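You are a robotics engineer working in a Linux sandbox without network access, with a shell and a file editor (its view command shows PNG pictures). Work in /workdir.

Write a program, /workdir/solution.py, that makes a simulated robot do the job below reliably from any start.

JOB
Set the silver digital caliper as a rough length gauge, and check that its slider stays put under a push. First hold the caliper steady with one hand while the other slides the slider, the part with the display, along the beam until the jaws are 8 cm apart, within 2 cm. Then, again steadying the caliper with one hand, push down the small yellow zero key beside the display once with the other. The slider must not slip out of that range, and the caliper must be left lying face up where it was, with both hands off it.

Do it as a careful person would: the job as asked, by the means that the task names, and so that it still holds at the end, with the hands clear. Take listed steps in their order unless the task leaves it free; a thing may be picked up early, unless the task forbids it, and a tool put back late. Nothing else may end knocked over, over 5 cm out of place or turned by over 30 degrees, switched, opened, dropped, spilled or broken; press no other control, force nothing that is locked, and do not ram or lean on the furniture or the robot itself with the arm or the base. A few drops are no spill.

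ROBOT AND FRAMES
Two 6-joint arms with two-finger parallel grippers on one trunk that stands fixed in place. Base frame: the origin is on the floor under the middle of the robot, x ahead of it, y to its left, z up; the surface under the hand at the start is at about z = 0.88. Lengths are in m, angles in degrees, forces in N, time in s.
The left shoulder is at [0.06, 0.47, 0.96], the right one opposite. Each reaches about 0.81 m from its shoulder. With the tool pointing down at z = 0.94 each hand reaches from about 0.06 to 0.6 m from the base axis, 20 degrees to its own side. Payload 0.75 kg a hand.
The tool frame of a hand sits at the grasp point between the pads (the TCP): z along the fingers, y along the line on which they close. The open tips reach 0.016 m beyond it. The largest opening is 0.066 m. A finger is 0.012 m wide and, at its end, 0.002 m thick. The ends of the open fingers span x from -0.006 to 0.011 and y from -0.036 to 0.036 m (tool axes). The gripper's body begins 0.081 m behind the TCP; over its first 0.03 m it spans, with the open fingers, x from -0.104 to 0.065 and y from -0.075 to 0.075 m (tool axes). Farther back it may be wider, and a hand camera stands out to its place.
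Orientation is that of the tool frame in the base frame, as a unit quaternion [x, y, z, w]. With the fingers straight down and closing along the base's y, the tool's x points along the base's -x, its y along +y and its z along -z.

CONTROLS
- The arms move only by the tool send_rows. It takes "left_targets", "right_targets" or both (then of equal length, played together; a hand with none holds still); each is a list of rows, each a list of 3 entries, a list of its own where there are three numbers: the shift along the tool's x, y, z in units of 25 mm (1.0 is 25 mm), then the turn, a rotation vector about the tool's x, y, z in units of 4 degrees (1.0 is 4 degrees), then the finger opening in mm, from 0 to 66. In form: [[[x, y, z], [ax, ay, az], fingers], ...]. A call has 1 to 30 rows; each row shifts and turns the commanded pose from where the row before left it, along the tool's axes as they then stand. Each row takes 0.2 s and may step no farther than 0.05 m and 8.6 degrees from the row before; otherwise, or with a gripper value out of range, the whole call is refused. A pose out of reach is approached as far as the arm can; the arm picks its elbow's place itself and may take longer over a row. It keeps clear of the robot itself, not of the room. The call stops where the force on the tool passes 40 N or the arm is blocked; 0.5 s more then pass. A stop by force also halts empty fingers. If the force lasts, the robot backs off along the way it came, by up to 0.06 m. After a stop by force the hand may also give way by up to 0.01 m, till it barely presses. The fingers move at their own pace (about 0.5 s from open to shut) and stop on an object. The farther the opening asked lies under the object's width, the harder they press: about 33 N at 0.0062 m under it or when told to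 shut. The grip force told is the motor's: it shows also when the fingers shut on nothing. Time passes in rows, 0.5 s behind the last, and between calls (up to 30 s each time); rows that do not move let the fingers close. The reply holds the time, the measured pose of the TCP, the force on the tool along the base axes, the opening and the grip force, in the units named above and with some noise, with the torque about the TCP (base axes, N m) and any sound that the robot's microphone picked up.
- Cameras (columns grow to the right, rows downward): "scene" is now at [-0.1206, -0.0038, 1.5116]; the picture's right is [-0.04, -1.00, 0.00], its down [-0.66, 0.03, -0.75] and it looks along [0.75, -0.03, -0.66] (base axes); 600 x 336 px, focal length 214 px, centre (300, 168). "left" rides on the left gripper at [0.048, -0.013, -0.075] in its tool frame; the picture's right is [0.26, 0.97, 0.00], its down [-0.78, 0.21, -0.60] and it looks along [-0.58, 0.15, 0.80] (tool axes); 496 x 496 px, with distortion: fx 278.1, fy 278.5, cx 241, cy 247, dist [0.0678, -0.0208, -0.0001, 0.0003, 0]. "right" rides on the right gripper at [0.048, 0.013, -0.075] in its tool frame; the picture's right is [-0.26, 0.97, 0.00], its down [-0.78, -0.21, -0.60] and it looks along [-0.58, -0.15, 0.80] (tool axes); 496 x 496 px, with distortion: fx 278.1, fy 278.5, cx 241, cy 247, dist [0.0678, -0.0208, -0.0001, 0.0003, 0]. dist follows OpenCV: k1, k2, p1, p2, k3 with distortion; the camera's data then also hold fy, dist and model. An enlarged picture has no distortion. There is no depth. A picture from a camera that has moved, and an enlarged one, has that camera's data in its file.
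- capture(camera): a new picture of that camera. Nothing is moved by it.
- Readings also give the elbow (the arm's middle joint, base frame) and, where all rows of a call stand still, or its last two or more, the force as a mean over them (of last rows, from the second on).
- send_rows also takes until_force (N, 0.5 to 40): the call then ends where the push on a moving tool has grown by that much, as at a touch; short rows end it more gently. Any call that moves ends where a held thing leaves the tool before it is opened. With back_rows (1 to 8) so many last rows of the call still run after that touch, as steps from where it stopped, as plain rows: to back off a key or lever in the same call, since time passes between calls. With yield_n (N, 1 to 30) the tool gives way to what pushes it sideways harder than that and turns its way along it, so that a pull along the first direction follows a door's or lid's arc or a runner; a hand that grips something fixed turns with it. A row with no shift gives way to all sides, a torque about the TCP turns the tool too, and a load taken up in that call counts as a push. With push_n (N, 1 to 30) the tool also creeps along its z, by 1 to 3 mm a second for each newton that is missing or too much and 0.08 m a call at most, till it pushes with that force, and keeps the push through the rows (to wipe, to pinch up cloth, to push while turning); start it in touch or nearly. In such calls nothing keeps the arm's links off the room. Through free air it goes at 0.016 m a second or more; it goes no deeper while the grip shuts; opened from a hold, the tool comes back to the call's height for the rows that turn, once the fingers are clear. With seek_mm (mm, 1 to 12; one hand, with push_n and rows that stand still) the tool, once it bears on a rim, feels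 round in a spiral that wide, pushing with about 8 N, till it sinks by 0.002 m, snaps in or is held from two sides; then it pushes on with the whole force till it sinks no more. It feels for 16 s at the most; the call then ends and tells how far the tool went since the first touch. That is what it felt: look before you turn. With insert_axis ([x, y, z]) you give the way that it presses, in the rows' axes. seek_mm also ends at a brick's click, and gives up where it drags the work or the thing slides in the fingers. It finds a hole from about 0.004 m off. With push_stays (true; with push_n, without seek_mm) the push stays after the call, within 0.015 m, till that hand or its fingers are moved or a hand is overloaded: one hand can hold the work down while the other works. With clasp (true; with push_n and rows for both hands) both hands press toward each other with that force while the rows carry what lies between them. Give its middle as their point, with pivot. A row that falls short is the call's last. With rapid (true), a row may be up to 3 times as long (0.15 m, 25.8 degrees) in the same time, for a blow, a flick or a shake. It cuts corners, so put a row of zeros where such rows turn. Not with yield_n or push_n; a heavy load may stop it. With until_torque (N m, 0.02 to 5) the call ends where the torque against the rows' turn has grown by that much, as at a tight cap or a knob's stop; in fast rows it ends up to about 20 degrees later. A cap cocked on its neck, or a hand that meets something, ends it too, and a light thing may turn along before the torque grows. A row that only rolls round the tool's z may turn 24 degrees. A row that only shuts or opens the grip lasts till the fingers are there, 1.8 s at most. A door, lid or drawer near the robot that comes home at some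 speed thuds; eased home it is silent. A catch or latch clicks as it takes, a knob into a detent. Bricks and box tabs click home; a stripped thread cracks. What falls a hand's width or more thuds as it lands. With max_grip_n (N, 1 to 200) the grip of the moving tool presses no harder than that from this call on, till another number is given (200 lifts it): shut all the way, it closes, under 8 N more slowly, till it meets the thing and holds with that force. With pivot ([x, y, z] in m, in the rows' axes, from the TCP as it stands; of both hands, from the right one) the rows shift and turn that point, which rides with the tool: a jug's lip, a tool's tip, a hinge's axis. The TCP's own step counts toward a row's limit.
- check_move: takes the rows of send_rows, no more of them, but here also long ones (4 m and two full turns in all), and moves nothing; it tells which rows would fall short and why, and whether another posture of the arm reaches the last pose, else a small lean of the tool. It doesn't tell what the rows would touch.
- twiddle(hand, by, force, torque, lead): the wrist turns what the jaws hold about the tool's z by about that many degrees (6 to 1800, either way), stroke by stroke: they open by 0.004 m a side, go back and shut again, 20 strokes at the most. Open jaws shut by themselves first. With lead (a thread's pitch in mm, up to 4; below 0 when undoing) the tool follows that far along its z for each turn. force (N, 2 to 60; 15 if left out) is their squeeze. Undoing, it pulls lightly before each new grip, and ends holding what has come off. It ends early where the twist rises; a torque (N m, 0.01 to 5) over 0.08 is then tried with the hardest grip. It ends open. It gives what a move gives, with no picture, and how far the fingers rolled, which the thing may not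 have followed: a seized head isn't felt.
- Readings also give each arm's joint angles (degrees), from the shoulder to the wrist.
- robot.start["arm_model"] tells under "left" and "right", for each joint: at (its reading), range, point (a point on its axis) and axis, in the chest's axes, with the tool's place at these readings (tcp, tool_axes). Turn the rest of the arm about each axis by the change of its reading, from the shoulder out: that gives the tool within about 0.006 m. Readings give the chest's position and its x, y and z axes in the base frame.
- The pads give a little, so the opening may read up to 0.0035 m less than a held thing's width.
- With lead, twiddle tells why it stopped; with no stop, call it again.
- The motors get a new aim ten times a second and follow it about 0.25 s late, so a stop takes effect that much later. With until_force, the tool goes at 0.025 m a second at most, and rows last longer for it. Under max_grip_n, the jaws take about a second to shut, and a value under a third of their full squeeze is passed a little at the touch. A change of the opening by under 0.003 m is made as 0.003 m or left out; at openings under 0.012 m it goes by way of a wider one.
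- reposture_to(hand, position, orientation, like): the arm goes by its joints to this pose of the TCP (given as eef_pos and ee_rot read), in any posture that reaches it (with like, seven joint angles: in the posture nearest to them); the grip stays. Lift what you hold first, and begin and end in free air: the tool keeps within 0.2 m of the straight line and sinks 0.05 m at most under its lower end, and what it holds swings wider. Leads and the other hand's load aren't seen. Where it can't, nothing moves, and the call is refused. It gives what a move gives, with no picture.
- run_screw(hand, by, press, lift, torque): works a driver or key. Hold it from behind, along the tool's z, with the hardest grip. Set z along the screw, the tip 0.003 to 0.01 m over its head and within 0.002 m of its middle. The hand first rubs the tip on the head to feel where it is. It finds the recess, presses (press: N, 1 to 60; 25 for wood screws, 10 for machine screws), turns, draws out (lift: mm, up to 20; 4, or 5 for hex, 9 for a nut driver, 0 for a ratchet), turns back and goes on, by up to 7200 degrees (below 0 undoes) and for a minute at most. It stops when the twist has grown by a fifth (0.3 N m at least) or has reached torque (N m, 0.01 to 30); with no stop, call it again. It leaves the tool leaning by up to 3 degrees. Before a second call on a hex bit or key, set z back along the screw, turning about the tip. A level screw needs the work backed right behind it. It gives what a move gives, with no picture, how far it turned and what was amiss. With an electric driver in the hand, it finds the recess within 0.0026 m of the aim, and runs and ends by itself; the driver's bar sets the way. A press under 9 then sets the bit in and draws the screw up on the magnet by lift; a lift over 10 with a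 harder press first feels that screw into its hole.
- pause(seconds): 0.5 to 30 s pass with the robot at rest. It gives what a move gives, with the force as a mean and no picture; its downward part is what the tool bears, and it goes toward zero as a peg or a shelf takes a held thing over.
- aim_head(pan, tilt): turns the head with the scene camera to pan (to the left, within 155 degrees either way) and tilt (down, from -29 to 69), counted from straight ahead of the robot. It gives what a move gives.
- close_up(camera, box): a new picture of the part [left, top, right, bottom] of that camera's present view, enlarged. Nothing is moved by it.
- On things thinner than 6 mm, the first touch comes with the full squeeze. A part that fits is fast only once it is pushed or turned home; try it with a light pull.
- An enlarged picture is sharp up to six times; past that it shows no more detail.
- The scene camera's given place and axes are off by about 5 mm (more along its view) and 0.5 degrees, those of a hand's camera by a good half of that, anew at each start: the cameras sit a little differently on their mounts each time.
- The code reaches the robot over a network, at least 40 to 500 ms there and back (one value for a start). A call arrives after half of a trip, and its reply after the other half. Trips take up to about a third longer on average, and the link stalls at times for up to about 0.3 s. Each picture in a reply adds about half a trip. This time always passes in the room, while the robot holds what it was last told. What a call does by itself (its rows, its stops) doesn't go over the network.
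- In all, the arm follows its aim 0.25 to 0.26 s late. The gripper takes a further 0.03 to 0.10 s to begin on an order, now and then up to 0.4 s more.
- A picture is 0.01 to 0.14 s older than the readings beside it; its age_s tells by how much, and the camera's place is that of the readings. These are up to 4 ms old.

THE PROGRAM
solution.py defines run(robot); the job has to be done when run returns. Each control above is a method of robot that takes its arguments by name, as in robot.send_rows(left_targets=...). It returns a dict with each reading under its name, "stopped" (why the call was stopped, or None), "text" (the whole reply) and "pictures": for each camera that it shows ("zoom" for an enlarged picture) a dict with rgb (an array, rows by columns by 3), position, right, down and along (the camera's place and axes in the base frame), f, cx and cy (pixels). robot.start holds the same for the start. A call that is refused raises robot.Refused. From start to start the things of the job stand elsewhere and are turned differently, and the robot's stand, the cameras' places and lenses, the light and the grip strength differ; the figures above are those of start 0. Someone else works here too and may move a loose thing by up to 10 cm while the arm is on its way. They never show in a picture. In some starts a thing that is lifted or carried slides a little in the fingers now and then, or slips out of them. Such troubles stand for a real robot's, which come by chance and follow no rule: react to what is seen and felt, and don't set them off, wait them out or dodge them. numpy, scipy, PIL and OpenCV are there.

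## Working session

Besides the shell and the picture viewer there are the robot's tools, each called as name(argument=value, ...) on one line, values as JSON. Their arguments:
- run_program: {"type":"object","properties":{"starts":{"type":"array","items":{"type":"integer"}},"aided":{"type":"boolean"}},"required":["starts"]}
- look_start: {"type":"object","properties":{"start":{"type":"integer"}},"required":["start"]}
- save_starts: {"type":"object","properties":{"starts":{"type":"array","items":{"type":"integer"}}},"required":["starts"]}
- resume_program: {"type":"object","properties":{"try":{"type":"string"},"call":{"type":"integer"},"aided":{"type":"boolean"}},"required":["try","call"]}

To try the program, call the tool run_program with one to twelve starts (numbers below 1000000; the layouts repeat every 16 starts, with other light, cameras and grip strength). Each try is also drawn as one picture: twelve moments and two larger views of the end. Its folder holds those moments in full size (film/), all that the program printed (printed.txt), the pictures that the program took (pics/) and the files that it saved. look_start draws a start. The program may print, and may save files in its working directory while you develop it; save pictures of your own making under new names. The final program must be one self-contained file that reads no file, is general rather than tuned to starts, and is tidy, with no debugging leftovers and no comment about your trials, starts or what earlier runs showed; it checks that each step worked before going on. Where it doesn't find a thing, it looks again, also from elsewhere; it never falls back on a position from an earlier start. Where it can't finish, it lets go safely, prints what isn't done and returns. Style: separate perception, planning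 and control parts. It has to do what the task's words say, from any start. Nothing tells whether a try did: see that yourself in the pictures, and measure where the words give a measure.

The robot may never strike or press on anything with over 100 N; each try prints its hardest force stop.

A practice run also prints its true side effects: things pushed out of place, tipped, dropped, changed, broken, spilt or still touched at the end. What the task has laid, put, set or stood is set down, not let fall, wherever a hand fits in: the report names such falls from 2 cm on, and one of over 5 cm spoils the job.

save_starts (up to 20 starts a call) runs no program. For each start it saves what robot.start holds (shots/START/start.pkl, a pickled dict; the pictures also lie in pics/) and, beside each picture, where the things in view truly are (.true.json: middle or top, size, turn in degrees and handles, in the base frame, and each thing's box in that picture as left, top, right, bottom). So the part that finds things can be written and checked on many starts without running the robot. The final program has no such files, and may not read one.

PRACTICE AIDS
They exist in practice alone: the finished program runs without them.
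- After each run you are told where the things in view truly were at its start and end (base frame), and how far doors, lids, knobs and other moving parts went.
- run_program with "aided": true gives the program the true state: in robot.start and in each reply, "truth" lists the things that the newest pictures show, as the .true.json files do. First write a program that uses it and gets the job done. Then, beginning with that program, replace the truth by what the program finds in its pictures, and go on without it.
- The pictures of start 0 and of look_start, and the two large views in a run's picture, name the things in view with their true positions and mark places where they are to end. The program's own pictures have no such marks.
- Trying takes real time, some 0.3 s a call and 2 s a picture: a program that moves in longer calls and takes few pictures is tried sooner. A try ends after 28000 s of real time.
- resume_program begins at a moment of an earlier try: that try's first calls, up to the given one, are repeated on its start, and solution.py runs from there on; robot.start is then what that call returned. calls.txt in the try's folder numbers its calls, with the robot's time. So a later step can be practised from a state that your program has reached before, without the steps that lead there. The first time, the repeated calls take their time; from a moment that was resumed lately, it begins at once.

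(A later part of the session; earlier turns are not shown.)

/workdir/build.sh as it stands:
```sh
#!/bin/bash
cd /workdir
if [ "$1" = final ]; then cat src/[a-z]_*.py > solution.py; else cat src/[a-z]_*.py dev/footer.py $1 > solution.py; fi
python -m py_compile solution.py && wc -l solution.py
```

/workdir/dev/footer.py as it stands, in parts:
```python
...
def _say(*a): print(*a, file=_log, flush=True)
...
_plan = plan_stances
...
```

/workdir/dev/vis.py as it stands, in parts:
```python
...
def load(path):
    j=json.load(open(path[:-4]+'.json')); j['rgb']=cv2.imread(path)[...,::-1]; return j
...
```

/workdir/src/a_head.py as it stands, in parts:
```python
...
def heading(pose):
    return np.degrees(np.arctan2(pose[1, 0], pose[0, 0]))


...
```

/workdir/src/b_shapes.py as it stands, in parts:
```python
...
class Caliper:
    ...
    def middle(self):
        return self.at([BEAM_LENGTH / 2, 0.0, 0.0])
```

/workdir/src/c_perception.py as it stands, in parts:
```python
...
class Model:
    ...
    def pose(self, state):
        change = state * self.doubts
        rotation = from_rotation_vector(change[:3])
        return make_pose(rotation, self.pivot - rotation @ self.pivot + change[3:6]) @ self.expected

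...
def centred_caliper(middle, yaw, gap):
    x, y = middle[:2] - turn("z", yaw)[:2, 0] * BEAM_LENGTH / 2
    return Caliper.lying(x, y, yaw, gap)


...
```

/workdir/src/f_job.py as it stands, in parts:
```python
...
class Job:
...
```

```bash
cd /workdir && python dev/sum.py 018; grep -A45 "== push_slider" runs/018_start31/dev.log | cut -c1-200
```

```text
## 018_start25 PLAN right [180. -15.  -0.] 0.1 [ 75. -12. -30.] 0.9 find take meas push meas pres meas let_ find
   press err [-0.9 -1.1 -0.1]
   push -3/-0/-0.2 -3/-0/-0.5 -3/0/-0.6 -2/-0/-0.8 -2/-0/-1.1 -2/-0/-1.1 -2/-0/-1.1
   worst 0.82 LOOK20 hand b86/86 h0/0 s197/259 t0/0 st [-0.4  0.1 -0.7 -0.1 -0.6  0.4  0.5] gap 79.4 tip [115.3 -11.9  23.1]
   maxF 21 heard ['click'] stopped []
  MOVED 16 digital caliper ([0.415, -0.027, 0.884], -88.0) [0.412, -0.026, 0.884] -89.0
  MOVED 41 digital caliper ([0.412, -0.026, 0.884], -89.0) [0.413, -0.028, 0.886] -88.0
## 018_start26 PLAN right [180. -20.  -0.] 0.2 [ 90. -22. -20.] 0.5 find take meas push meas pres meas let_ find
   press err [-2.4  0.6 -0. ]
   push -1/-1/-0.1 -1/-1/-0.3 -0/0/-0.5 -1/1/-0.4 -1/1/-0.2 -1/-0/-0.3 -1/-0/-0.6
   worst 0.73 LOOK20 hand b137/137 h0/0 s127/227 t0/0 st [-0.4  0.2 -0.5 -0.2 -0.5  0.2  0.4] gap 80.7 tip [115.6 -11.2  23.
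   maxF 24 heard ['click'] stopped []
  MOVED 37 digital caliper ([0.383, -0.128, 0.884], -65.0) [0.385, -0.13, 0.885] -66.0
## 018_start27 PLAN right [180. -10.  -0.] 0.1 [ 75. -22. -30.] 2.3 find take meas push meas pres meas let_ find
   press err [-0.9  1.6  0.4]
   push -3/-1/-0.1 -3/-1/0.0 -3/-1/-0.1 -2/-1/-0.3 -2/-1/-0.6 -2/-1/-0.6 -2/-0/-0.7
   worst 0.81 LOOK17 hand b35/38 h0/47 s200/205 t0/0 st [-0.   0.1 -0.2  0.6  0.3 -0.2 -0. ] gap 82.3 tip [80.3 -0.5 -0.7] w
   maxF 29 heard ['click'] stopped []
  MOVED 33 digital caliper ([0.478, -0.069, 0.884], -100.0) [0.481, -0.07, 0.884] -100.0
## 018_start28 PLAN right [180. -15.  -0.] 0.1 [105. -22. -30.] 2.8 find take meas push meas pres meas let_ find
   press err [-2.2 -0.5 -1. ]
   push -0/-1/-0.5 0/-1/-0.4 0/-0/-0.7 0/0/-0.6 0/0/-0.8 1/0/-0.9 1/0/-0.8
   worst 0.93 LOOK10 hand b9/9 h30/30 s104/115 t0/0 st [-0.1 -0.2 -0.3  1.8 -0.9  0.6 -0. ] gap 2.2 tip [ 1.9 -1.3 -0.5] was
   maxF 34 heard ['click'] stopped []
  MOVED 42 digital caliper ([0.321, 0.047, 0.884], -159.0) [0.32, 0.049, 0.886] -159.0
## 018_start29 PLAN right [180. -20.  -0.] 0.2 [ 90. -22. -20.] 0.4 find take meas push meas pres meas let_ find
   press err [-1.3 -1.8 -0.2]
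   push -1/-0/0.6 -1/-1/0.6 -1/-1/0.6 -2/-1/0.7 -2/-1/0.8 -2/-1/0.5 -2/-1/0.6
   worst 0.92 LOOK08 hand b74/74 h122/122 s232/267 t0/0 st [-0.3 -0.1  0.1 -0.4 -0.2 -0.  -0. ] gap 0.2 tip [-10.4  -1.2  39
   maxF 21 heard ['click'] stopped []
  MOVED 17 digital caliper ([0.356, 0.089, 0.884], -139.0) [0.351, 0.095, 0.884] -140.0
## 018_start31 PLAN right [180. -15.  -0.] 0.2 [ 75. -12. -30.] 0.5 find take meas push meas pres meas let_ find
   press err [-0.7 -1.6 -0.2]
   push -3/-1/0.3 -3/-2/0.3 -4/-1/0.7 -3/-0/0.4 -3/0/0.1 -3/0/-0.2 -2/0/-0.5
   worst 0.88 LOOK19 hand b28/28 h0/0 s255/292 t0/0 st [ 0.2  0.4  0.4 -0.6 -0.2  0.1  0.1] gap 86.3 tip [118.4  -9.9  50.2]
   maxF 26 heard ['click'] stopped []
  MOVED 35 digital caliper ([0.429, 0.016, 0.884], -91.0) [0.432, 0.016, 0.885] -92.0
## 018_start32 PLAN right [180. -20.  -0.] 0.2 [ 90. -22. -20.] 0.6 find take meas push meas pres meas let_ find
   press err [-0.5  0.1  0.5]
   push -1/1/0.4 -1/0/0.6 -2/0/0.8 -2/1/0.9 -2/2/1.2 -2/3/1.4 -2/4/1.4
   worst 0.70 LOOK20 hand b125/125 h0/0 s109/210 t0/0 st [-0.4  0.2 -0.5 -1.4 -0.8  0.1  0.7] gap 79.5 tip [114.3 -10.2  23.
   maxF 23 heard ['click'] stopped []
  MOVED 31 digital caliper ([0.366, -0.063, 0.884], -96.0) [0.369, -0.064, 0.884] -96.0
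## 018_start33 PLAN right [180. -20.  -0.] 0.2 [ 90. -22. -20.] 0.6 find take meas push meas pres meas let_ find
   press err [-2.   0.1  0.4]
   push -1/0/0.3 -1/0/-0.0 -1/1/0.4 -1/2/0.3 -1/2/0.3 -0/1/-0.1 -1/2/0.1
   worst 0.87 LOOK14 hand b81/81 h7/7 s119/149 t0/0 st [ 0.  -0.  -0.5  0.1 -0.  -0.   0. ] gap 40.4 tip [39.4  1.5  0.3] wa
   maxF 22 heard ['click'] stopped []
== push_slider
50s c23 l tip [-8.4  0.1 38.5] err [ 0.4  1.2 -1.5] 0.5 F [  8.5 -20.2  -2.3] w 65.9  
  LOOK08 hand b90/90 h117/117 s265/275 t0/0 st [-0.3  0.3  0.   0.5 -0.1  0.3 -0.1] gap 0.2 tip [-7.6 -1.1 37.7] was [-8.4  0.1 38.5] slider=0.0 zero=-0.0 power=-0.0 lock=0.0
55s c26 l tip [-8.4 -0.3 15.4] err [-0.1  0.6  1.4] 0.5 F [-2.   4.8  5.8] w 0.0  
  LOOK09 hand b90/90 h25/25 s204/206 t0/0 st [-0.3 -0.4  0.8  0.3 -1.  -0.   0.2] gap 0.3 tip [-8.6 -1.  15.4] was [-8.4 -0.3 15.4] slider=0.0 zero=-0.0 power=-0.0 lock=0.0
58s c28 l tip [-8.6 -0.4  1.7] err [-0.6  0.6  0.7] 0.4 F [-2.9  3.5  5.2] w 0.0  
  LOOK10 hand b91/91 h0/0 s214/221 t0/0 st [-0.  -0.2  0.3  0.4 -1.  -0.2  0.3] gap 0.4 tip [-8.8 -1.   1.8] was [-8.6 -0.4  1.7] slider=0.0 zero=-0.0 power=-0.0 lock=0.0
61s c30 l tip [-0.9 -1.1  0.5] err [-3.3 -0.2  2.4] 0.5 F [-14.1  19.5   0.7] w 0.0 push 2.0 
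  LOOK11 hand b91/91 h0/0 s200/204 t0/0 st [-0.1 -0.   0.2 -0.2  0.2  0.3  0.4] gap 2.5 tip [-0.9 -0.9  0.3] was [-0.9 -1.1  0.5] slider=2.9 zero=-0.0 power=-0.0 lock=0.0
64s c32 l tip [13.2 -1.   0.6] err [-3.8 -0.   2.3] 0.5 F [-14.4  19.5   1.4] w 0.0 push 2.0 
  LOOK12 hand b81/81 h0/0 s205/208 t0/0 st [-0.1  0.4 -0.3  0.8 -0.9 -0.3 -0. ] gap 16.5 tip [13.2 -1.7  0.3] was [13.2 -1.   0.1] slider=17.0 zero=-0.0 power=-0.0 lock=0.0
66s c34 l tip [26.1  0.2  0.9] err [-4.9  0.7  2.8] 0.8 F [-12.8  18.6   1.8] w 0.0 push 2.0 
  LOOK13 hand b70/70 h0/0 s198/202 t0/0 st [-0.2  0.8 -0.4  1.2 -1.4 -0.4  0. ] gap 29.6 tip [26.1 -0.8  0.7] was [26.1  0.2  0.5] slider=29.7 zero=-0.0 power=-0.0 lock=0.0
69s c36 l tip [39.9 -0.1  0.9] err [-5.1  0.5  3.1] 0.7 F [-12.3  19.1   0.4] w 0.0 push 2.0 
  LOOK14 hand b61/61 h0/0 s192/195 t0/0 st [-0.   0.3 -0.3  0.2 -0.3 -0.  -0.1] gap 43.0 tip [39.9 -0.3  0.4] was [39.9 -0.1  0.4] slider=43.6 zero=-0.0 power=-0.0 lock=0.0
72s c38 l tip [52.9 -0.1  0.9] err [-5.7  0.9  3.2] 0.6 F [-12.5  19.6   0.8] w 0.0 push 2.0 
  LOOK15 hand b51/51 h0/0 s191/193 t0/0 st [-0.   0.2 -0.2 -0.2  0.2  0.3 -0.1] gap 55.8 tip [52.9  0.1  0.1] was [52.9 -0.1  0.3] slider=56.3 zero=-0.0 power=-0.0 lock=0.0
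75s c40 l tip [65.9 -0.1  0.9] err [-6.1  1.3  3.2] 0.9 F [-14.1  19.5   2.3] w 0.0 push 2.0 
  LOOK16 hand b39/39 h53/53 s190/193 t0/0 st [ 0.3  0.2  0.2 -0.3  0.3  0.6 -0. ] gap 68.7 tip [66.   0.2 -0.2] was [66.  -0.1  0.2] slider=69.2 zero=-0.0 power=-0.0 lock=0.0
78s c42 l tip [84.   0.3  0.9] err [-1.6  2.4  3. ] 0.5 F [-8.9 17.1  0.9] w 0.0 push 2.0 
  LOOK17 hand b46/46 h76/89 s187/189 t0/0 st [ 0.7  0.3  0.3 -1.  -0.5  0.4 -0.2] gap 85.9 tip [83.5  0.5 -0.5] was [84.1  0.3 -0.3] slider=86.9 zero=-0.0 power=-0.0 lock=0.0
80s c44 l tip [78.2 -0.4  4.9] err [ 1.1 -0.8 -4.5] 0.5 F [ 2.1 -3.1 -8.8] w 0.0  
83s c45 l tip [75.2  2.8 32.1] err [-1.   0.8 -1.8] 0.7 F [ 2.  -0.9 -8.8] w 0.0  
== measure_gap
85s c46 l tip [-13.7 -19.9  67.8] err [ 0.2 -0.8 -1.3] 0.4 F [ 10.7 -19.8  -4. ] w 0.0  
  LOOK18 hand b109/109 h186/186 s243/246 t0/0 st [ 0.5  0.1 -0.4  0.2  0.6 -0.3  0.1] gap 86.2 tip [-12.  -18.4  69.1] was [-13.8 -19.6  68.1] slider=87.1 zero=-0.0 lock=0.0 power=-0.0
== press_key
95s c49 l tip [120.3 -10.7  50.6] err [-0.3  1.3  1. ] 0.3 F [-5.2 20.9  0.1] w 65.9  
  LOOK19 hand b28/28 h0/0 s255/292 t0/0 st [ 0.2  0.4  0.4 -0.6 -0.2  0.1  0.1] gap 86.3 tip [118.4  -9.9  50.2] was [120.3 -10.7  50.6] slider=87.1 zero=-0.0 power=-0.0 lock=0.0
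100s c52 l tip [121.3 -11.   22.8] err [-0.3  1.  -0.7] 0.4 F [-2.2  4.6  5.8] w 0.0  
  LOOK20 hand b84/84 h0/0 s217/217 t0/0 st [-0.6 -0.2  0.2  0.  -0.8  0.2  0.4] gap 86.5 tip [121.  -11.4  22.7] was [121.3 -11.   22.8] slider=87.1 zero=-0.0 power=-0.0 lock=0.0
  TEXT heard: click
104s c54 l tip [121.7 -13.6   8.4] err [-0.7 -1.6 -0.2] 0.4 F [-4.5  5.9 13.9] w 0.0 push 6.0 
107s c55 l tip [118.7 -11.9  47.2] err [-0.7 -1.3 -0. ] 0.3 F [-4.3 20.5 -0.4] w 0.0  
== measure_gap
110s c56 l tip [-13.5 -20.8  68.2] err [ 0.5 -1.7 -0.7] 0.3 F [ 11.5 -20.3  -4.2] w 0.0  
  LOOK21 hand b109/109 h190/190 s251/252 t0/0 st [-0.1 -0.3 -0.4  0.5  0.5 -0.4 -0.1] gap 86.3 tip [-11.7 -20.9  69.2] was [-14.  -21.   67.9] slider=87.1 zero=-0.0 lock=0.0 power=-0.0
== let_go
121s c60 l tip [  18.4 -233.6  215.8] err [ 0.7 -3.4  3.9] 0.6 F [-2.   9.1  5. ] w 65.9  
127s c62 r tip [213.3  -2.5  84.2] err [ 1.4  2.  -1.6] 0.5 F [-18.5  -9.5   1.5] w 36.4  
139s c64 r tip [424.8 240.2 231.7] err [2.8 0.9 2.3] 1.3 F [-12.3  -0.2   5.2] w 65.9  
== find_caliper
  LOOK22 head b140/140 h129/129 s244/245 t43/43 st [-1.8  1.2 -0.5  0.3  0.1 -0.5  0.1] gap 86.7 at [341.6  90.3 886.1] yaw -139.1 slider=87.1 zero=-0.0 power=-0.0 lock=0.0
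```

```bash
cd /workdir && grep -B2 -A16 "== take_hold" runs/018_start31/dev.log | cut -c1-220; grep -h "push 3.0" -A1 runs/018*/dev.log | cut -c1-200
```

```text
  LOOK01 head b161/161 h79/79 s192/195 t45/45 st [-0.4 -0.3 -0.4 -0.2 -0.   0.4  0.1] gap 0.2 at [345.1  85.  887.2] yaw -139.1 slider=-0.0 zero=-0.0 power=-0.0 lock=0.0
PLAN right [180. -15.  -0.] 0.2 [ 75. -12. -30.] 0.5
== take_hold
24s c9 r tip [214.8   0.6  99. ] err [-0.9  0.6  2.3] 0.9 F [16.8 10.  -4.8] w 65.9  
  LOOK02 hand b150/150 h0/0 s0/0 t46/46 st [-0.7 -0.7  0.1  1.2 -0.5 -0.6  0. ] gap 0.2 tip [218.8  -8.4 103.6] was [214.8   0.6  99. ] slider=-0.0 zero=-0.0 lock=0.0 power=-0.0
29s c11 r tip [217.1   0.5  35.1] err [-0.   0.5 -1.6] 0.3 F [-4.1 -2.9  6.6] w 36.0  
  LOOK03 hand b174/174 h0/0 s0/0 t66/66 st [-0.3 -0.4 -0.2  1.6 -0.4 -0.1  0. ] gap 0.2 tip [220.   -3.5  35.6] was [217.1   0.5  35.1] slider=-0.0 zero=-0.0 lock=0.0 power=-0.0
32s c13 r tip [216.6   1.   10.3] err [-1.2  1.   1.6] 0.3 F [-1.2 -2.1  5.2] w 36.0  
  LOOK04 hand b197/197 h0/0 s0/0 t79/79 st [-0.2  0.4 -0.2  0.8 -0.3  0.2  0. ] gap 0.2 tip [217.7  -1.2   9.8] was [216.6   1.   10.3] slider=-0.0 zero=-0.0 lock=0.0 power=-0.0
35s c15 r tip [218.6   0.3  -1.2] err [0.6 0.3 2.1] 0.3 F [ 4.9  0.7 12.7] w 35.6 push 3.0 
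  LOOK05 hand b201/201 h0/0 s0/0 t88/88 st [-0.1  0.6 -0.   0.5  0.   0.3  0. ] gap 0.2 tip [219.5  -0.5  -2. ] was [218.6   0.3  -1.2] slider=-0.0 zero=-0.0 lock=0.0 power=-0.0
  MOVED 17 digital caliper ([0.356, 0.089, 0.884], -139.0) [0.351, 0.095, 0.884] -140.0
  LOOK06 head b56/56 h79/79 s191/193 t0/0 st [-1.  -0.6 -0.1 -0.4  0.5  0.4 -0. ] gap 0.1 at [341.2  90.4 886.8] yaw -139.2 slider=0.0 zero=-0.0 lock=0.0 power=-0.0
== measure_gap
47s c21 l tip [-11.4 -17.2  69.2] err [ 1.   1.8 -0.9] 0.4 F [  7.6 -16.8  -2.3] w 65.9  
  LOOK07 hand b102/102 h109/109 s259/293 t0/0 st [-0.9  0.4  0.5  1.6  1.1  0.7  0. ] gap 0.2 tip [  1.1 -19.9  63.8] was [-11.4 -17.2  69.2] slider=0.0 zero=-0.0 power=-0.0 lock=0.0
== push_slider
50s c23 l tip [-8.4  0.1 38.5] err [ 0.4  1.2 -1.5] 0.5 F [  8.5 -20.2  -2.3] w 65.9  
  LOOK08 hand b90/90 h117/117 s265/275 t0/0 st [-0.3  0.3  0.   0.5 -0.1  0.3 -0.1] gap 0.2 tip [-7.6 -1.1 37.7] was [-8.4  0.1 38.5] slider=0.0 zero=-0.0 power=-0.0 lock=0.0
24s c14 r tip [217.9  -2.   -2.6] err [-0.1 -2.   0.7] 0.3 F [ 2.8 -7.6  8.3] w 36.3 push 3.0 
  LOOK05 hand b208/208 h0/0 s0/0 t86/86 st [ 0.1  0.3 -0.   0.2 -0.1 -0.1  0. ] gap -0.0 tip [217.6  -2.5  -2.3] was [217.9  -2.   -2.6] slider=-0.0 zero=-0.0 lock=0.0 power=-0.0
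--
27s c14 r tip [217.6  -1.7  -3.6] err [-0.4 -1.6 -0.3] 0.4 F [-0.1 -0.2  9.6] w 36.5 push 3.0 
  LOOK05 hand b199/199 h0/0 s0/0 t89/89 st [ 0.2  0.2  0.   0.3 -0.1 -0.2  0. ] gap 0.1 tip [217.3  -2.4  -2.9] was [217.6  -1.7  -3.6] slider=-0.0 zero=-0.0 power=-0.0
--
26s c14 r tip [217.1  -0.2  -2.4] err [-0.9 -0.3  0.9] 0.3 F [ 0.5  2.4 13.3] w 36.0 push 3.0 
  LOOK05 hand b199/199 h0/0 s0/0 t83/83 st [-0.2 -0.   0.1 -0.1  0.2 -0.1  0. ] gap -0.0 tip [217.6  -0.1  -2.2] was [217.1  -0.2  -2.4] slider=-0.0 zero=-0.0 lock=0.0 power=-0.0
--
27s c14 r tip [218.7  -0.4  -1.7] err [ 0.8 -0.4  1.5] 0.2 F [ 6.6 -6.6  9. ] w 35.9 push 3.0 
  LOOK05 hand b199/199 h0/0 s0/0 t86/86 st [-0.3  0.  -0.   0.1  0.1  0.1  0. ] gap -0.0 tip [219.   -0.5  -2.1] was [218.7  -0.4  -1.7] slider=-0.0 zero=-0.0 power=-0.0
--
32s c15 r tip [218.3  -0.8  -2.6] err [ 0.3 -0.8  0.7] 0.3 F [ -4.  -10.2  14. ] w 35.4 push 3.0 
  LOOK05 hand b200/200 h0/0 s0/0 t86/86 st [ 0.1  0.3 -0.   0.3 -0.2  0.1  0. ] gap 0.4 tip [218.7  -1.5  -2.8] was [218.3  -0.8  -2.6] slider=-0.0 zero=-0.0 lock=0.0 power=-0.0
--
35s c15 r tip [218.6   0.3  -1.2] err [0.6 0.3 2.1] 0.3 F [ 4.9  0.7 12.7] w 35.6 push 3.0 
  LOOK05 hand b201/201 h0/0 s0/0 t88/88 st [-0.1  0.6 -0.   0.5  0.   0.3  0. ] gap 0.2 tip [219.5  -0.5  -2. ] was [218.6   0.3  -1.2] slider=-0.0 zero=-0.0 lock=0.0 power=-0.0
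--
27s c14 r tip [218.3  -0.8  -2.9] err [ 0.3 -0.7  0.4] 0.2 F [ 2.3 -1.9  9.5] w 35.9 push 3.0 
  LOOK05 hand b204/204 h0/0 s0/0 t79/79 st [-0.1  0.  -0.   0.1  0.  -0.1  0. ] gap -0.0 tip [218.3  -1.   -2.7] was [218.3  -0.8  -2.9] slider=-0.0 zero=-0.0 power=-0.0
--
26s c14 r tip [217.9  -0.3  -2.7] err [-0.  -0.3  0.6] 0.3 F [ 1.2  2.4 13.8] w 35.4 push 3.0 
  LOOK05 hand b205/205 h0/0 s0/0 t82/82 st [-0.2  0.   0.   0.1 -0.  -0.1  0. ] gap -0.0 tip [217.8  -0.7  -2.3] was [217.9  -0.3  -2.7] slider=-0.0 zero=-0.0 power=-0.0
```

View /workdir/runs/018_start31/film.png

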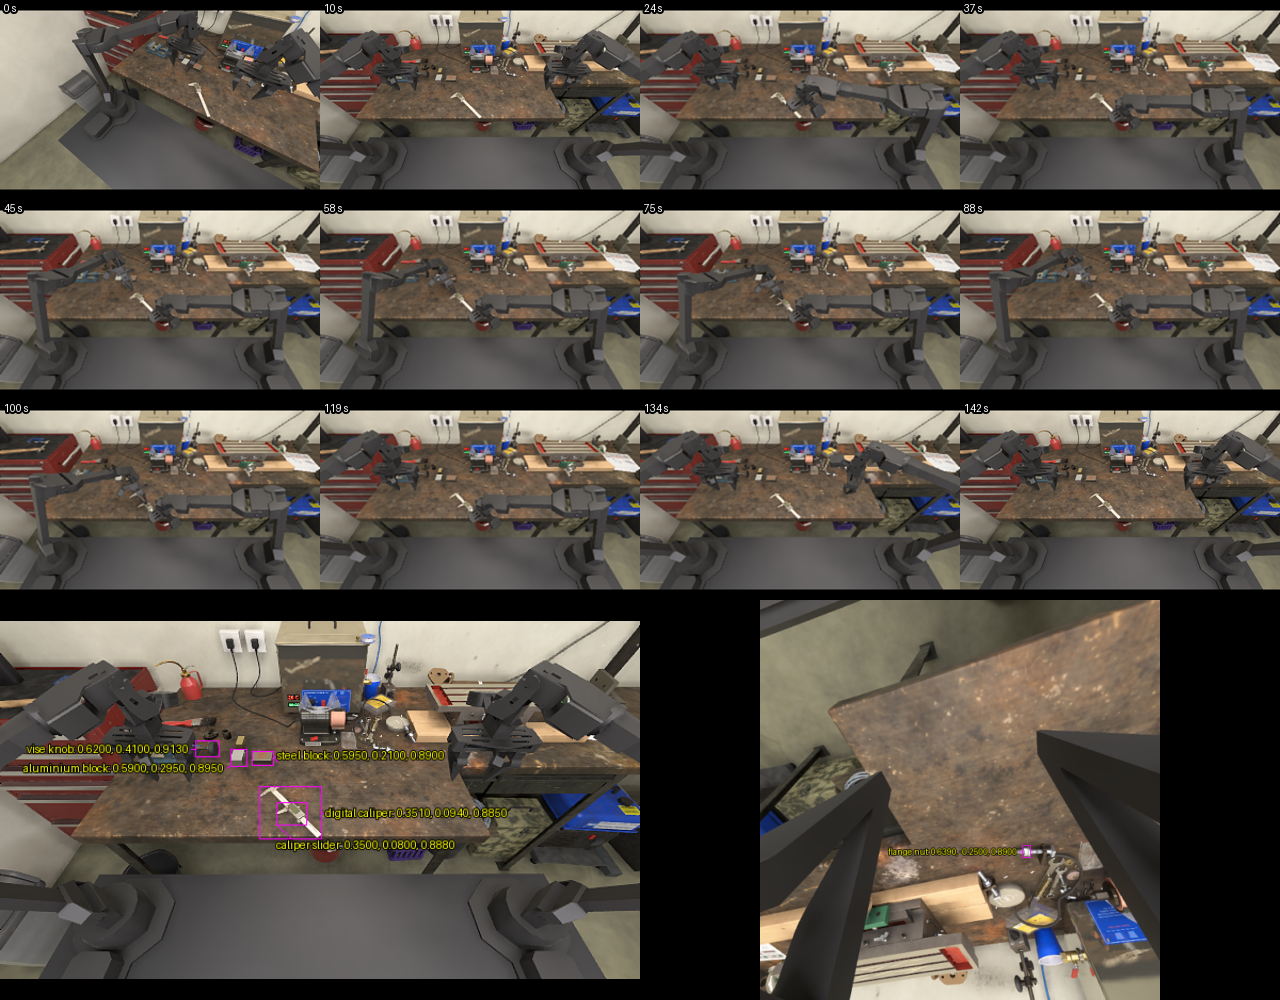

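```bash
cd /workdir && head -12 runs/018_start31/dev.log | cut -c1-200; python - <<'E'
import pickle,numpy as np,glob
np.set_printoptions(suppress=True,precision=1,linewidth=200)
for d in sorted(glob.glob('runs/018*')):
    c=pickle.load(open(d+'/calls.pkl','rb'))
    prev=None
    for i,(n,k,r) in enumerate(c):
        if 'right_width' not in r: continue
        if prev is not None and prev['right_width']>.03 and r['right_width']<.02:
            print(d,i+1,(np.array(r['right_eef_pos'])-prev['right_eef_pos'])*1e3,r['right_width'],np.array(r['right_joint angles'])-prev['right_joint angles'],prev['right_contact_force'],r['right_contact_force'])
        prev=r
E
ls runs/018_start31/pics | head -30
```

```text
2s c1 l tip [ 260.   312.5 1107.6] err [-1.7  2.7  3.6] 1.0 F [ 9.6 -8.1  9.9] w 65.9  
7s c3 r tip [ 258.4 -311.5 1108.4] err [-3.3 -1.7  4.5] 1.4 F [ 9.9  8.4 10.3] w 65.9  
== find_caliper
  LOOK01 head b161/161 h79/79 s192/195 t45/45 st [-0.4 -0.3 -0.4 -0.2 -0.   0.4  0.1] gap 0.2 at [345.1  85.  887.2] yaw -139.1 slider=-0.0 zero=-0.0 power=-0.0 lock=0.0
PLAN right [180. -15.  -0.] 0.2 [ 75. -12. -30.] 0.5
== take_hold
24s c9 r tip [214.8   0.6  99. ] err [-0.9  0.6  2.3] 0.9 F [16.8 10.  -4.8] w 65.9  
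  LOOK02 hand b150/150 h0/0 s0/0 t46/46 st [-0.7 -0.7  0.1  1.2 -0.5 -0.6  0. ] gap 0.2 tip [218.8  -8.4 103.6] was [214.8   0.6  99. ] slider=-0.0 zero=-0.0 lock=0.0 power=-0.0
29s c11 r tip [217.1   0.5  35.1] err [-0.   0.5 -1.6] 0.3 F [-4.1 -2.9  6.6] w 36.0  
  LOOK03 hand b174/174 h0/0 s0/0 t66/66 st [-0.3 -0.4 -0.2  1.6 -0.4 -0.1  0. ] gap 0.2 tip [220.   -3.5  35.6] was [217.1   0.5  35.1] slider=-0.0 zero=-0.0 lock=0.0 power=-0.0
32s c13 r tip [216.6   1.   10.3] err [-1.2  1.   1.6] 0.3 F [-1.2 -2.1  5.2] w 36.0  
  LOOK04 hand b197/197 h0/0 s0/0 t79/79 st [-0.2  0.4 -0.2  0.8 -0.3  0.2  0. ] gap 0.2 tip [217.7  -1.2   9.8] was [216.6   1.   10.3] slider=-0.0 zero=-0.0 lock=0.0 power=-0.0
runs/018_start25 16 [-0.9  0.3 -0.5] 0.0155 [0.  0.  0.  0.1 0.2 0.2 0.1] [-6.5, -5.0, 8.2] [-4.5, -2.3, 9.5]
runs/018_start26 16 [-1.6  0.2 -0.4] 0.0152 [0.  0.  0.  0.1 0.4 0.3 0. ] [-0.2, -0.1, 9.6] [-1.1, -0.8, 8.8]
runs/018_start27 16 [-1.3 -0.4 -0.2] 0.0152 [ 0.1 -0.2  0.   0.3  0.1  0.   0. ] [2.5, 0.4, 13.3] [1.0, 0.0, 12.8]
runs/018_start28 16 [ 1.7 -0.3  0.1] 0.0155 [ 0.   0.1  0.  -0.1 -0.5 -0.3  0.3] [-7.7, -5.5, 8.9] [-6.2, -5.4, 8.6]
runs/018_start29 17 [-1.2  1.3  0.4] 0.0154 [ 0.2 -0.1  0.   0.   0.  -0.3 -0.1] [-0.3, 10.9, 14.1] [-1.5, 4.7, 10.2]
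runs/018_start31 17 [-5.   4.3 -0.2] 0.0151 [ 0.5  0.   0.   0.   0.5 -0.5  0.1] [-3.5, -3.9, 12.6] [-3.3, 3.6, 11.4]
runs/018_start32 16 [ 1.8 -0.7 -0.2] 0.0155 [-0.1  0.1  0.   0.   0.  -0.2 -0.1] [-2.0, -2.5, 9.4] [-2.1, -4.4, 8.9]
runs/018_start33 16 [ 2.4 -0.6  0. ] 0.0154 [-0.2  0.   0.   0.   0.1 -0.5 -0.2] [2.2, -1.7, 13.8] [3.8, 1.6, 12.4]
000_left.json
000_left.png
000_right.json
000_right.png
000_scene.json
000_scene.png
002_left.json
002_left.png
005_right.json
005_right.png
007_scene.json
007_scene.png
008_zoom.json
008_zoom.png
012_right.json
012_right.png
015_right.json
015_right.png
018_right.json
018_right.png
020_right.json
020_right.png
023_scene.json
023_scene.png
024_zoom.json
024_zoom.png
028_left.json
028_left.png
030_left.json
030_left.png
```

```bash
cd /workdir && cat > dev/x_moved.py <<'E'

_find = Job.find_caliper
def _fc(self):
    first = self.caliper is None
    _find(self)
    if first:
        rng = np.random.default_rng(int(abs(self.caliper.pose[0, 3]) * 1e6))
        for _ in range(30):
            r, a, y = rng.uniform(.02, .1), rng.uniform(0, 2 * np.pi), rng.uniform(-20, 20)
            c = centred_caliper(self.caliper.middle + [r * np.cos(a), r * np.sin(a), 0], heading(self.caliper.pose) + y, 0.0)
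            try: _plan(c)
            except JobError: continue
            if c.middle[0] < .5: break
        _say("MOVED (belief)", r, np.degrees(a), y)
        self.caliper = c
Job.find_caliper = _fc
E
./build.sh dev/x_moved.py
```

```text
1160 solution.py
```

run_program(starts=[34,36,37,38,39], aided=true)

```text
start 34: the program ran to its end; ended at 145 s after 63 calls; force stops 0; side effects: none; picture: runs/019_start34/film.png
truly, at the start (base frame, m): digital caliper middle [0.417, 0.014, 0.884], turned -138.0 degrees; caliper slider middle [0.481, 0.058, 0.889], slid to -0.0 (shut 0.0, open 0.15); steel block middle [0.595, 0.26, 0.89], turned -90.0 degrees; aluminium block middle [0.59, 0.345, 0.895], turned -90.0 degrees; short clamp bolt middle [0.642, -0.184, 0.891], turned 77.0 degrees; flange nut middle [0.639, -0.2, 0.89], turned 77.0 degrees
truly, at the end (base frame, m): digital caliper middle [0.418, 0.014, 0.884], turned -137.0 degrees; caliper slider middle [0.482, 0.058, 0.889], slid to 0.0001 (shut 0.0, open 0.15); caliper zero key middle [0.473, 0.063, 0.896], slid to -0.0 (shut 0.0, open 0.001); caliper power key middle [0.488, 0.077, 0.897], slid to -0.0 (shut 0.0, open 0.001); aluminium block middle [0.59, 0.345, 0.895], turned -90.0 degrees; steel block middle [0.595, 0.26, 0.89], turned -90.0 degrees; caliper lock screw middle [0.502, 0.049, 0.886], turned to 0.0 degrees (shut 0.0, open 180.0); vise knob middle [0.62, 0.46, 0.913], turned to -0.0 degrees (shut 0.0, open 360.0); nylon offcut middle [0.631, -0.258, 0.881], turned -65.0 degrees; flange nut middle [0.639, -0.2, 0.89], turned 77.0 degrees
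truly, parts that move: caliper slider slides from 0 (shut) to 150 (open) mm: -0 at the start, -0 to 0.1 on the way, 0.1 at the end; vise knob turns from 0 (shut) to 360 (open) degrees: -0 at the start, -0 to -0 on the way, -0 at the end; caliper zero key slides from 0 (shut) to 1 (open) mm: -0 at the start, -0 to -0 on the way, -0 at the end; caliper power key slides from 0 (shut) to 1 (open) mm: -0 at the start, -0 to -0 on the way, -0 at the end; caliper lock screw turns from 0 (shut) to 180 (open) degrees: 0 at the start, 0 to 0 on the way, 0 at the end; short bolt's clamp plate slides from 0 (shut) to 66 (open) mm: 11 at the start, 11 to 11 on the way, 11 at the end; long bolt's clamp plate slides from 0 (shut) to 76 (open) mm: 31.5 at the start, 31.5 to 31.5 on the way, 31.5 at the end; pink grinding wheel turns from 0 (shut) to 360 (open) degrees: -0 at the start, -0 to -0 on the way, -0 at the end
Letting go, because the left camera does not show the caliper's jaws.
Letting go, because the right camera does not show the caliper where it was.
Letting go, because the right camera does not show the caliper where it was.
Letting go, because the right camera does not show the caliper where it was.
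Letting go, because the right camera does not show the caliper where it was.
Not done: setting the gap and pressing the zero key.

start 36: the program ran to its end; ended at 174 s after 85 calls; force stops 0; side effects: none; picture: runs/019_start36/film.png
truly, at the start (base frame, m): digital caliper middle [0.408, 0.042, 0.884], turned -107.0 degrees; caliper slider middle [0.44, 0.113, 0.889], slid to -0.0 (shut 0.0, open 0.15); front handwheel grip middle [0.604, -0.558, 0.934], turned to 0.0 degrees (shut 0.0, open 360.0); steel block middle [0.595, 0.26, 0.89], turned -90.0 degrees; aluminium block middle [0.59, 0.345, 0.895], turned -90.0 degrees; front handwheel middle [0.647, -0.589, 0.946], turned to -0.1 degrees (shut 0.0, open 360.0)
truly, at the end (base frame, m): digital caliper middle [0.41, 0.045, 0.885], turned -109.0 degrees; caliper slider middle [0.418, 0.037, 0.888], slid to 0.0814 (shut 0.0, open 0.15); caliper zero key middle [0.408, 0.037, 0.896], slid to -0.0 (shut 0.0, open 0.001); caliper power key middle [0.415, 0.056, 0.896], slid to -0.0 (shut 0.0, open 0.001); aluminium block middle [0.59, 0.345, 0.895], turned -90.0 degrees; caliper lock screw middle [0.44, 0.038, 0.885], turned to 0.0 degrees (shut 0.0, open 180.0); steel block middle [0.595, 0.26, 0.89], turned -90.0 degrees; vise knob middle [0.62, 0.46, 0.913], turned to -0.0 degrees (shut 0.0, open 360.0)
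truly, parts that move: caliper slider slides from 0 (shut) to 150 (open) mm: -0 at the start, -0 to 81.4 on the way, 81.4 at the end; front handwheel grip turns from 0 (shut) to 360 (open) degrees: 0 at the start, 0 to 0 on the way, 0 at the end; front handwheel turns from 0 (shut) to 360 (open) degrees: -0.1 at the start, -0.1 to -0.1 on the way, -0.1 at the end; vise knob turns from 0 (shut) to 360 (open) degrees: -0 at the start, -0 to -0 on the way, -0 at the end; caliper zero key slides from 0 (shut) to 1 (open) mm: -0 at the start, -0 to 1 on the way, -0 at the end; caliper power key slides from 0 (shut) to 1 (open) mm: -0 at the start, -0 to -0 on the way, -0 at the end; short bolt's clamp plate slides from 0 (shut) to 66 (open) mm: 11 at the start, 11 to 11 on the way, 11 at the end; pink grinding wheel turns from 0 (shut) to 360 (open) degrees: -0 at the start, -0 to -0 on the way, -0 at the end
Letting go, because the beam is not between the holding fingers.
Done: the zero key is pressed and the jaws stay 81 mm apart.

start 37: the program ran to its end; ended at 147 s after 83 calls; force stops 0; side effects: none; picture: runs/019_start37/film.png
truly, at the start (base frame, m): digital caliper middle [0.363, -0.08, 0.884], turned -63.0 degrees; caliper slider middle [0.337, -0.007, 0.889], slid to -0.0 (shut 0.0, open 0.15); caliper zero key middle [0.33, -0.014, 0.896], slid to -0.0 (shut 0.0, open 0.001); caliper power key middle [0.321, 0.004, 0.897], slid to -0.0 (shut 0.0, open 0.001); caliper lock screw middle [0.352, 0.01, 0.886], turned to 0.0 degrees (shut 0.0, open 180.0); steel block middle [0.545, 0.26, 0.89], turned -90.0 degrees; flange nut middle [0.589, -0.2, 0.89], turned 77.0 degrees; short clamp bolt middle [0.592, -0.184, 0.891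], turned 77.0 degrees; grinder switch middle [0.636, 0.075, 0.905], turned to -12.0 degrees (shut -12.0, open 12.0); short bolt's clamp plate middle [0.61, -0.168, 0.892], slid to 0.011 (shut 0.0, open 0.066); aluminium block middle [0.54, 0.345, 0.895], turned -90.0 degrees
truly, at the end (base frame, m): digital caliper middle [0.361, -0.08, 0.885], turned -64.0 degrees; caliper slider middle [0.372, -0.078, 0.888], slid to 0.0804 (shut 0.0, open 0.15); caliper zero key middle [0.365, -0.085, 0.896], slid to -0.0 (shut 0.0, open 0.001); caliper power key middle [0.357, -0.067, 0.896], slid to -0.0 (shut 0.0, open 0.001); aluminium block middle [0.54, 0.345, 0.895], turned -90.0 degrees; caliper lock screw middle [0.387, -0.062, 0.885], turned to 0.0 degrees (shut 0.0, open 180.0); steel block middle [0.545, 0.26, 0.89], turned -90.0 degrees; nylon offcut middle [0.581, -0.258, 0.881], turned -65.0 degrees; vise knob middle [0.57, 0.46, 0.913], turned to -0.0 degrees (shut 0.0, open 360.0); flange nut middle [0.589, -0.2, 0.89], turned 77.0 degrees; front handwheel grip middle [0.554, -0.558, 0.934], turned to 0.0 degrees (shut 0.0, open 360.0); short clamp bolt middle [0.592, -0.184, 0.891], turned 77.0 degrees; short bolt's clamp plate middle [0.61, -0.168, 0.892], slid to 0.011 (shut 0.0, open 0.066); brass block middle [0.63, 0.355, 0.892], turned -90.0 degrees
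truly, parts that move: caliper slider slides from 0 (shut) to 150 (open) mm: -0 at the start, -0 to 80.4 on the way, 80.4 at the end; caliper zero key slides from 0 (shut) to 1 (open) mm: -0 at the start, -0 to 1 on the way, -0 at the end; caliper power key slides from 0 (shut) to 1 (open) mm: -0 at the start, -0 to -0 on the way, -0 at the end; caliper lock screw turns from 0 (shut) to 180 (open) degrees: 0 at the start, 0 to 0 on the way, 0 at the end; grinder switch turns from -12 (shut) to 12 (open) degrees: -12 at the start, -12 to -12 on the way, -12 at the end; short bolt's clamp plate slides from 0 (shut) to 66 (open) mm: 11 at the start, 11 to 11 on the way, 11 at the end; vise knob turns from 0 (shut) to 360 (open) degrees: -0 at the start, -0 to -0 on the way, -0 at the end; front handwheel grip turns from 0 (shut) to 360 (open) degrees: 0 at the start, 0 to 0 on the way, 0 at the end
Letting go, because the caliper has been moved.
Done: the zero key is pressed and the jaws stay 81 mm apart.

start 38: the program ran to its end; ended at 171 s after 82 calls; force stops 0; side effects: none; picture: runs/019_start38/film.png
truly, at the start (base frame, m): digital caliper middle [0.408, -0.088, 0.884], turned -45.0 degrees; caliper slider middle [0.361, -0.026, 0.889], slid to -0.0 (shut 0.0, open 0.15); caliper zero key middle [0.356, -0.035, 0.896], slid to -0.0 (shut 0.0, open 0.001); caliper power key middle [0.342, -0.021, 0.897], slid to -0.0 (shut 0.0, open 0.001); caliper lock screw middle [0.369, -0.006, 0.886], turned to 0.0 degrees (shut 0.0, open 180.0); steel block middle [0.595, 0.16, 0.89], turned -90.0 degrees; short clamp bolt middle [0.642, -0.284, 0.891], turned 77.0 degrees; aluminium block middle [0.59, 0.245, 0.895], turned -90.0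 degrees; flange nut middle [0.639, -0.3, 0.89], turned 77.0 degrees; short bolt's clamp plate middle [0.66, -0.268, 0.892], slid to 0.011 (shut 0.0, open 0.066)
truly, at the end (base frame, m): digital caliper middle [0.412, -0.086, 0.885], turned -42.0 degrees; caliper slider middle [0.419, -0.078, 0.888], slid to 0.0771 (shut 0.0, open 0.15); caliper zero key middle [0.415, -0.087, 0.896], slid to -0.0 (shut 0.0, open 0.001); caliper power key middle [0.401, -0.073, 0.896], slid to -0.0 (shut 0.0, open 0.001); caliper lock screw middle [0.427, -0.058, 0.885], turned to 0.0 degrees (shut 0.0, open 180.0); aluminium block middle [0.59, 0.245, 0.895], turned -90.0 degrees; vise knob middle [0.62, 0.36, 0.913], turned to -0.0 degrees (shut 0.0, open 360.0); steel block middle [0.595, 0.16, 0.89], turned -90.0 degrees; flange nut middle [0.639, -0.3, 0.89], turned 77.0 degrees; short clamp bolt middle [0.642, -0.284, 0.891], turned 77.0 degrees
truly, parts that move: caliper slider slides from 0 (shut) to 150 (open) mm: -0 at the start, -0 to 77.1 on the way, 77.1 at the end; caliper zero key slides from 0 (shut) to 1 (open) mm: -0 at the start, -0 to 1 on the way, -0 at the end; caliper power key slides from 0 (shut) to 1 (open) mm: -0 at the start, -0 to -0 on the way, -0 at the end; caliper lock screw turns from 0 (shut) to 180 (open) degrees: 0 at the start, 0 to 0 on the way, 0 at the end; short bolt's clamp plate slides from 0 (shut) to 66 (open) mm: 11 at the start, 11 to 11 on the way, 11 at the end; vise knob turns from 0 (shut) to 360 (open) degrees: -0 at the start, -0 to -0 on the way, -0 at the end; vise jaw slides from -40 (shut) to 44 (open) mm: -0 at the start, -0 to -0 on the way, -0 at the end; grinder switch turns from -12 (shut) to 12 (open) degrees: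 -12 at the start, -12 to -12 on the way, -12 at the end
Letting go, because the beam is not between the holding fingers.
Done: the zero key is pressed and the jaws stay 77 mm apart.

start 39: the program ran to its end; ended at 178 s after 87 calls; force stops 0; side effects: none; picture: runs/019_start39/film.png
truly, at the start (base frame, m): digital caliper middle [0.337, -0.088, 0.884], turned -117.0 degrees; caliper slider middle [0.382, -0.024, 0.889], slid to -0.0 (shut 0.0, open 0.15); caliper zero key middle [0.372, -0.022, 0.896], slid to -0.0 (shut 0.0, open 0.001); caliper power key middle [0.381, -0.005, 0.897], slid to -0.0 (shut 0.0, open 0.001); caliper lock screw middle [0.404, -0.026, 0.886], turned to 0.0 degrees (shut 0.0, open 180.0); flange nut middle [0.589, -0.25, 0.89], turned 77.0 degrees; short clamp bolt middle [0.592, -0.234, 0.891], turned 77.0 degrees; steel block middle [0.545, 0.21, 0.89], turned -90.0 degrees; short bolt's clamp plate middle [0.61, -0.218, 0.892], slid to 0.011 (shut 0.0, open 0.066); grinder switch middle [0.636, 0.025, 0.905], turned to -12.0 degrees (shut -12.0, open 12.0); aluminium block middle [0.54, 0.295, 0.895], turned -90.0 degrees; small plastic bag middle [0.656, -0.109, 0.883]
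truly, at the end (base frame, m): digital caliper middle [0.34, -0.088, 0.885], turned -118.0 degrees; caliper slider middle [0.348, -0.096, 0.888], slid to 0.0804 (shut 0.0, open 0.15); caliper zero key middle [0.338, -0.095, 0.896], slid to -0.0 (shut 0.0, open 0.001); caliper lock screw middle [0.37, -0.099, 0.885], turned to 0.0 degrees (shut 0.0, open 180.0); caliper power key middle [0.347, -0.077, 0.896], slid to -0.0 (shut 0.0, open 0.001); aluminium block middle [0.54, 0.295, 0.895], turned -90.0 degrees; steel block middle [0.545, 0.21, 0.89], turned -90.0 degrees; vise knob middle [0.57, 0.41, 0.913], turned to -0.0 degrees (shut 0.0, open 360.0); flange nut middle [0.589, -0.25, 0.89], turned 77.0 degrees; short clamp bolt middle [0.592, -0.234, 0.891], turned 77.0 degrees; short bolt's clamp plate middle [0.61, -0.218, 0.892], slid to 0.011 (shut 0.0, open 0.066); brass block middle [0.63, 0.305, 0.892], turned -90.0 degrees; vise jaw middle [0.57, 0.54, 0.913], slid to -0.0 (shut -0.04, open 0.044)
truly, parts that move: caliper slider slides from 0 (shut) to 150 (open) mm: -0 at the start, -0 to 80.4 on the way, 80.4 at the end; caliper zero key slides from 0 (shut) to 1 (open) mm: -0 at the start, -0 to 1 on the way, -0 at the end; caliper power key slides from 0 (shut) to 1 (open) mm: -0 at the start, -0 to -0 on the way, -0 at the end; caliper lock screw turns from 0 (shut) to 180 (open) degrees: 0 at the start, 0 to 0 on the way, 0 at the end; short bolt's clamp plate slides from 0 (shut) to 66 (open) mm: 11 at the start, 11 to 11 on the way, 11 at the end; grinder switch turns from -12 (shut) to 12 (open) degrees: -12 at the start, -12 to -12 on the way, -12 at the end; vise knob turns from 0 (shut) to 360 (open) degrees: -0 at the start, -0 to -0 on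 the way, -0 at the end; vise jaw slides from -40 (shut) to 44 (open) mm: -0 at the start, -0 to -0 on the way, -0 at the end
Letting go, because the caliper has been moved.
Done: the zero key is pressed and the jaws stay 80 mm apart.
```

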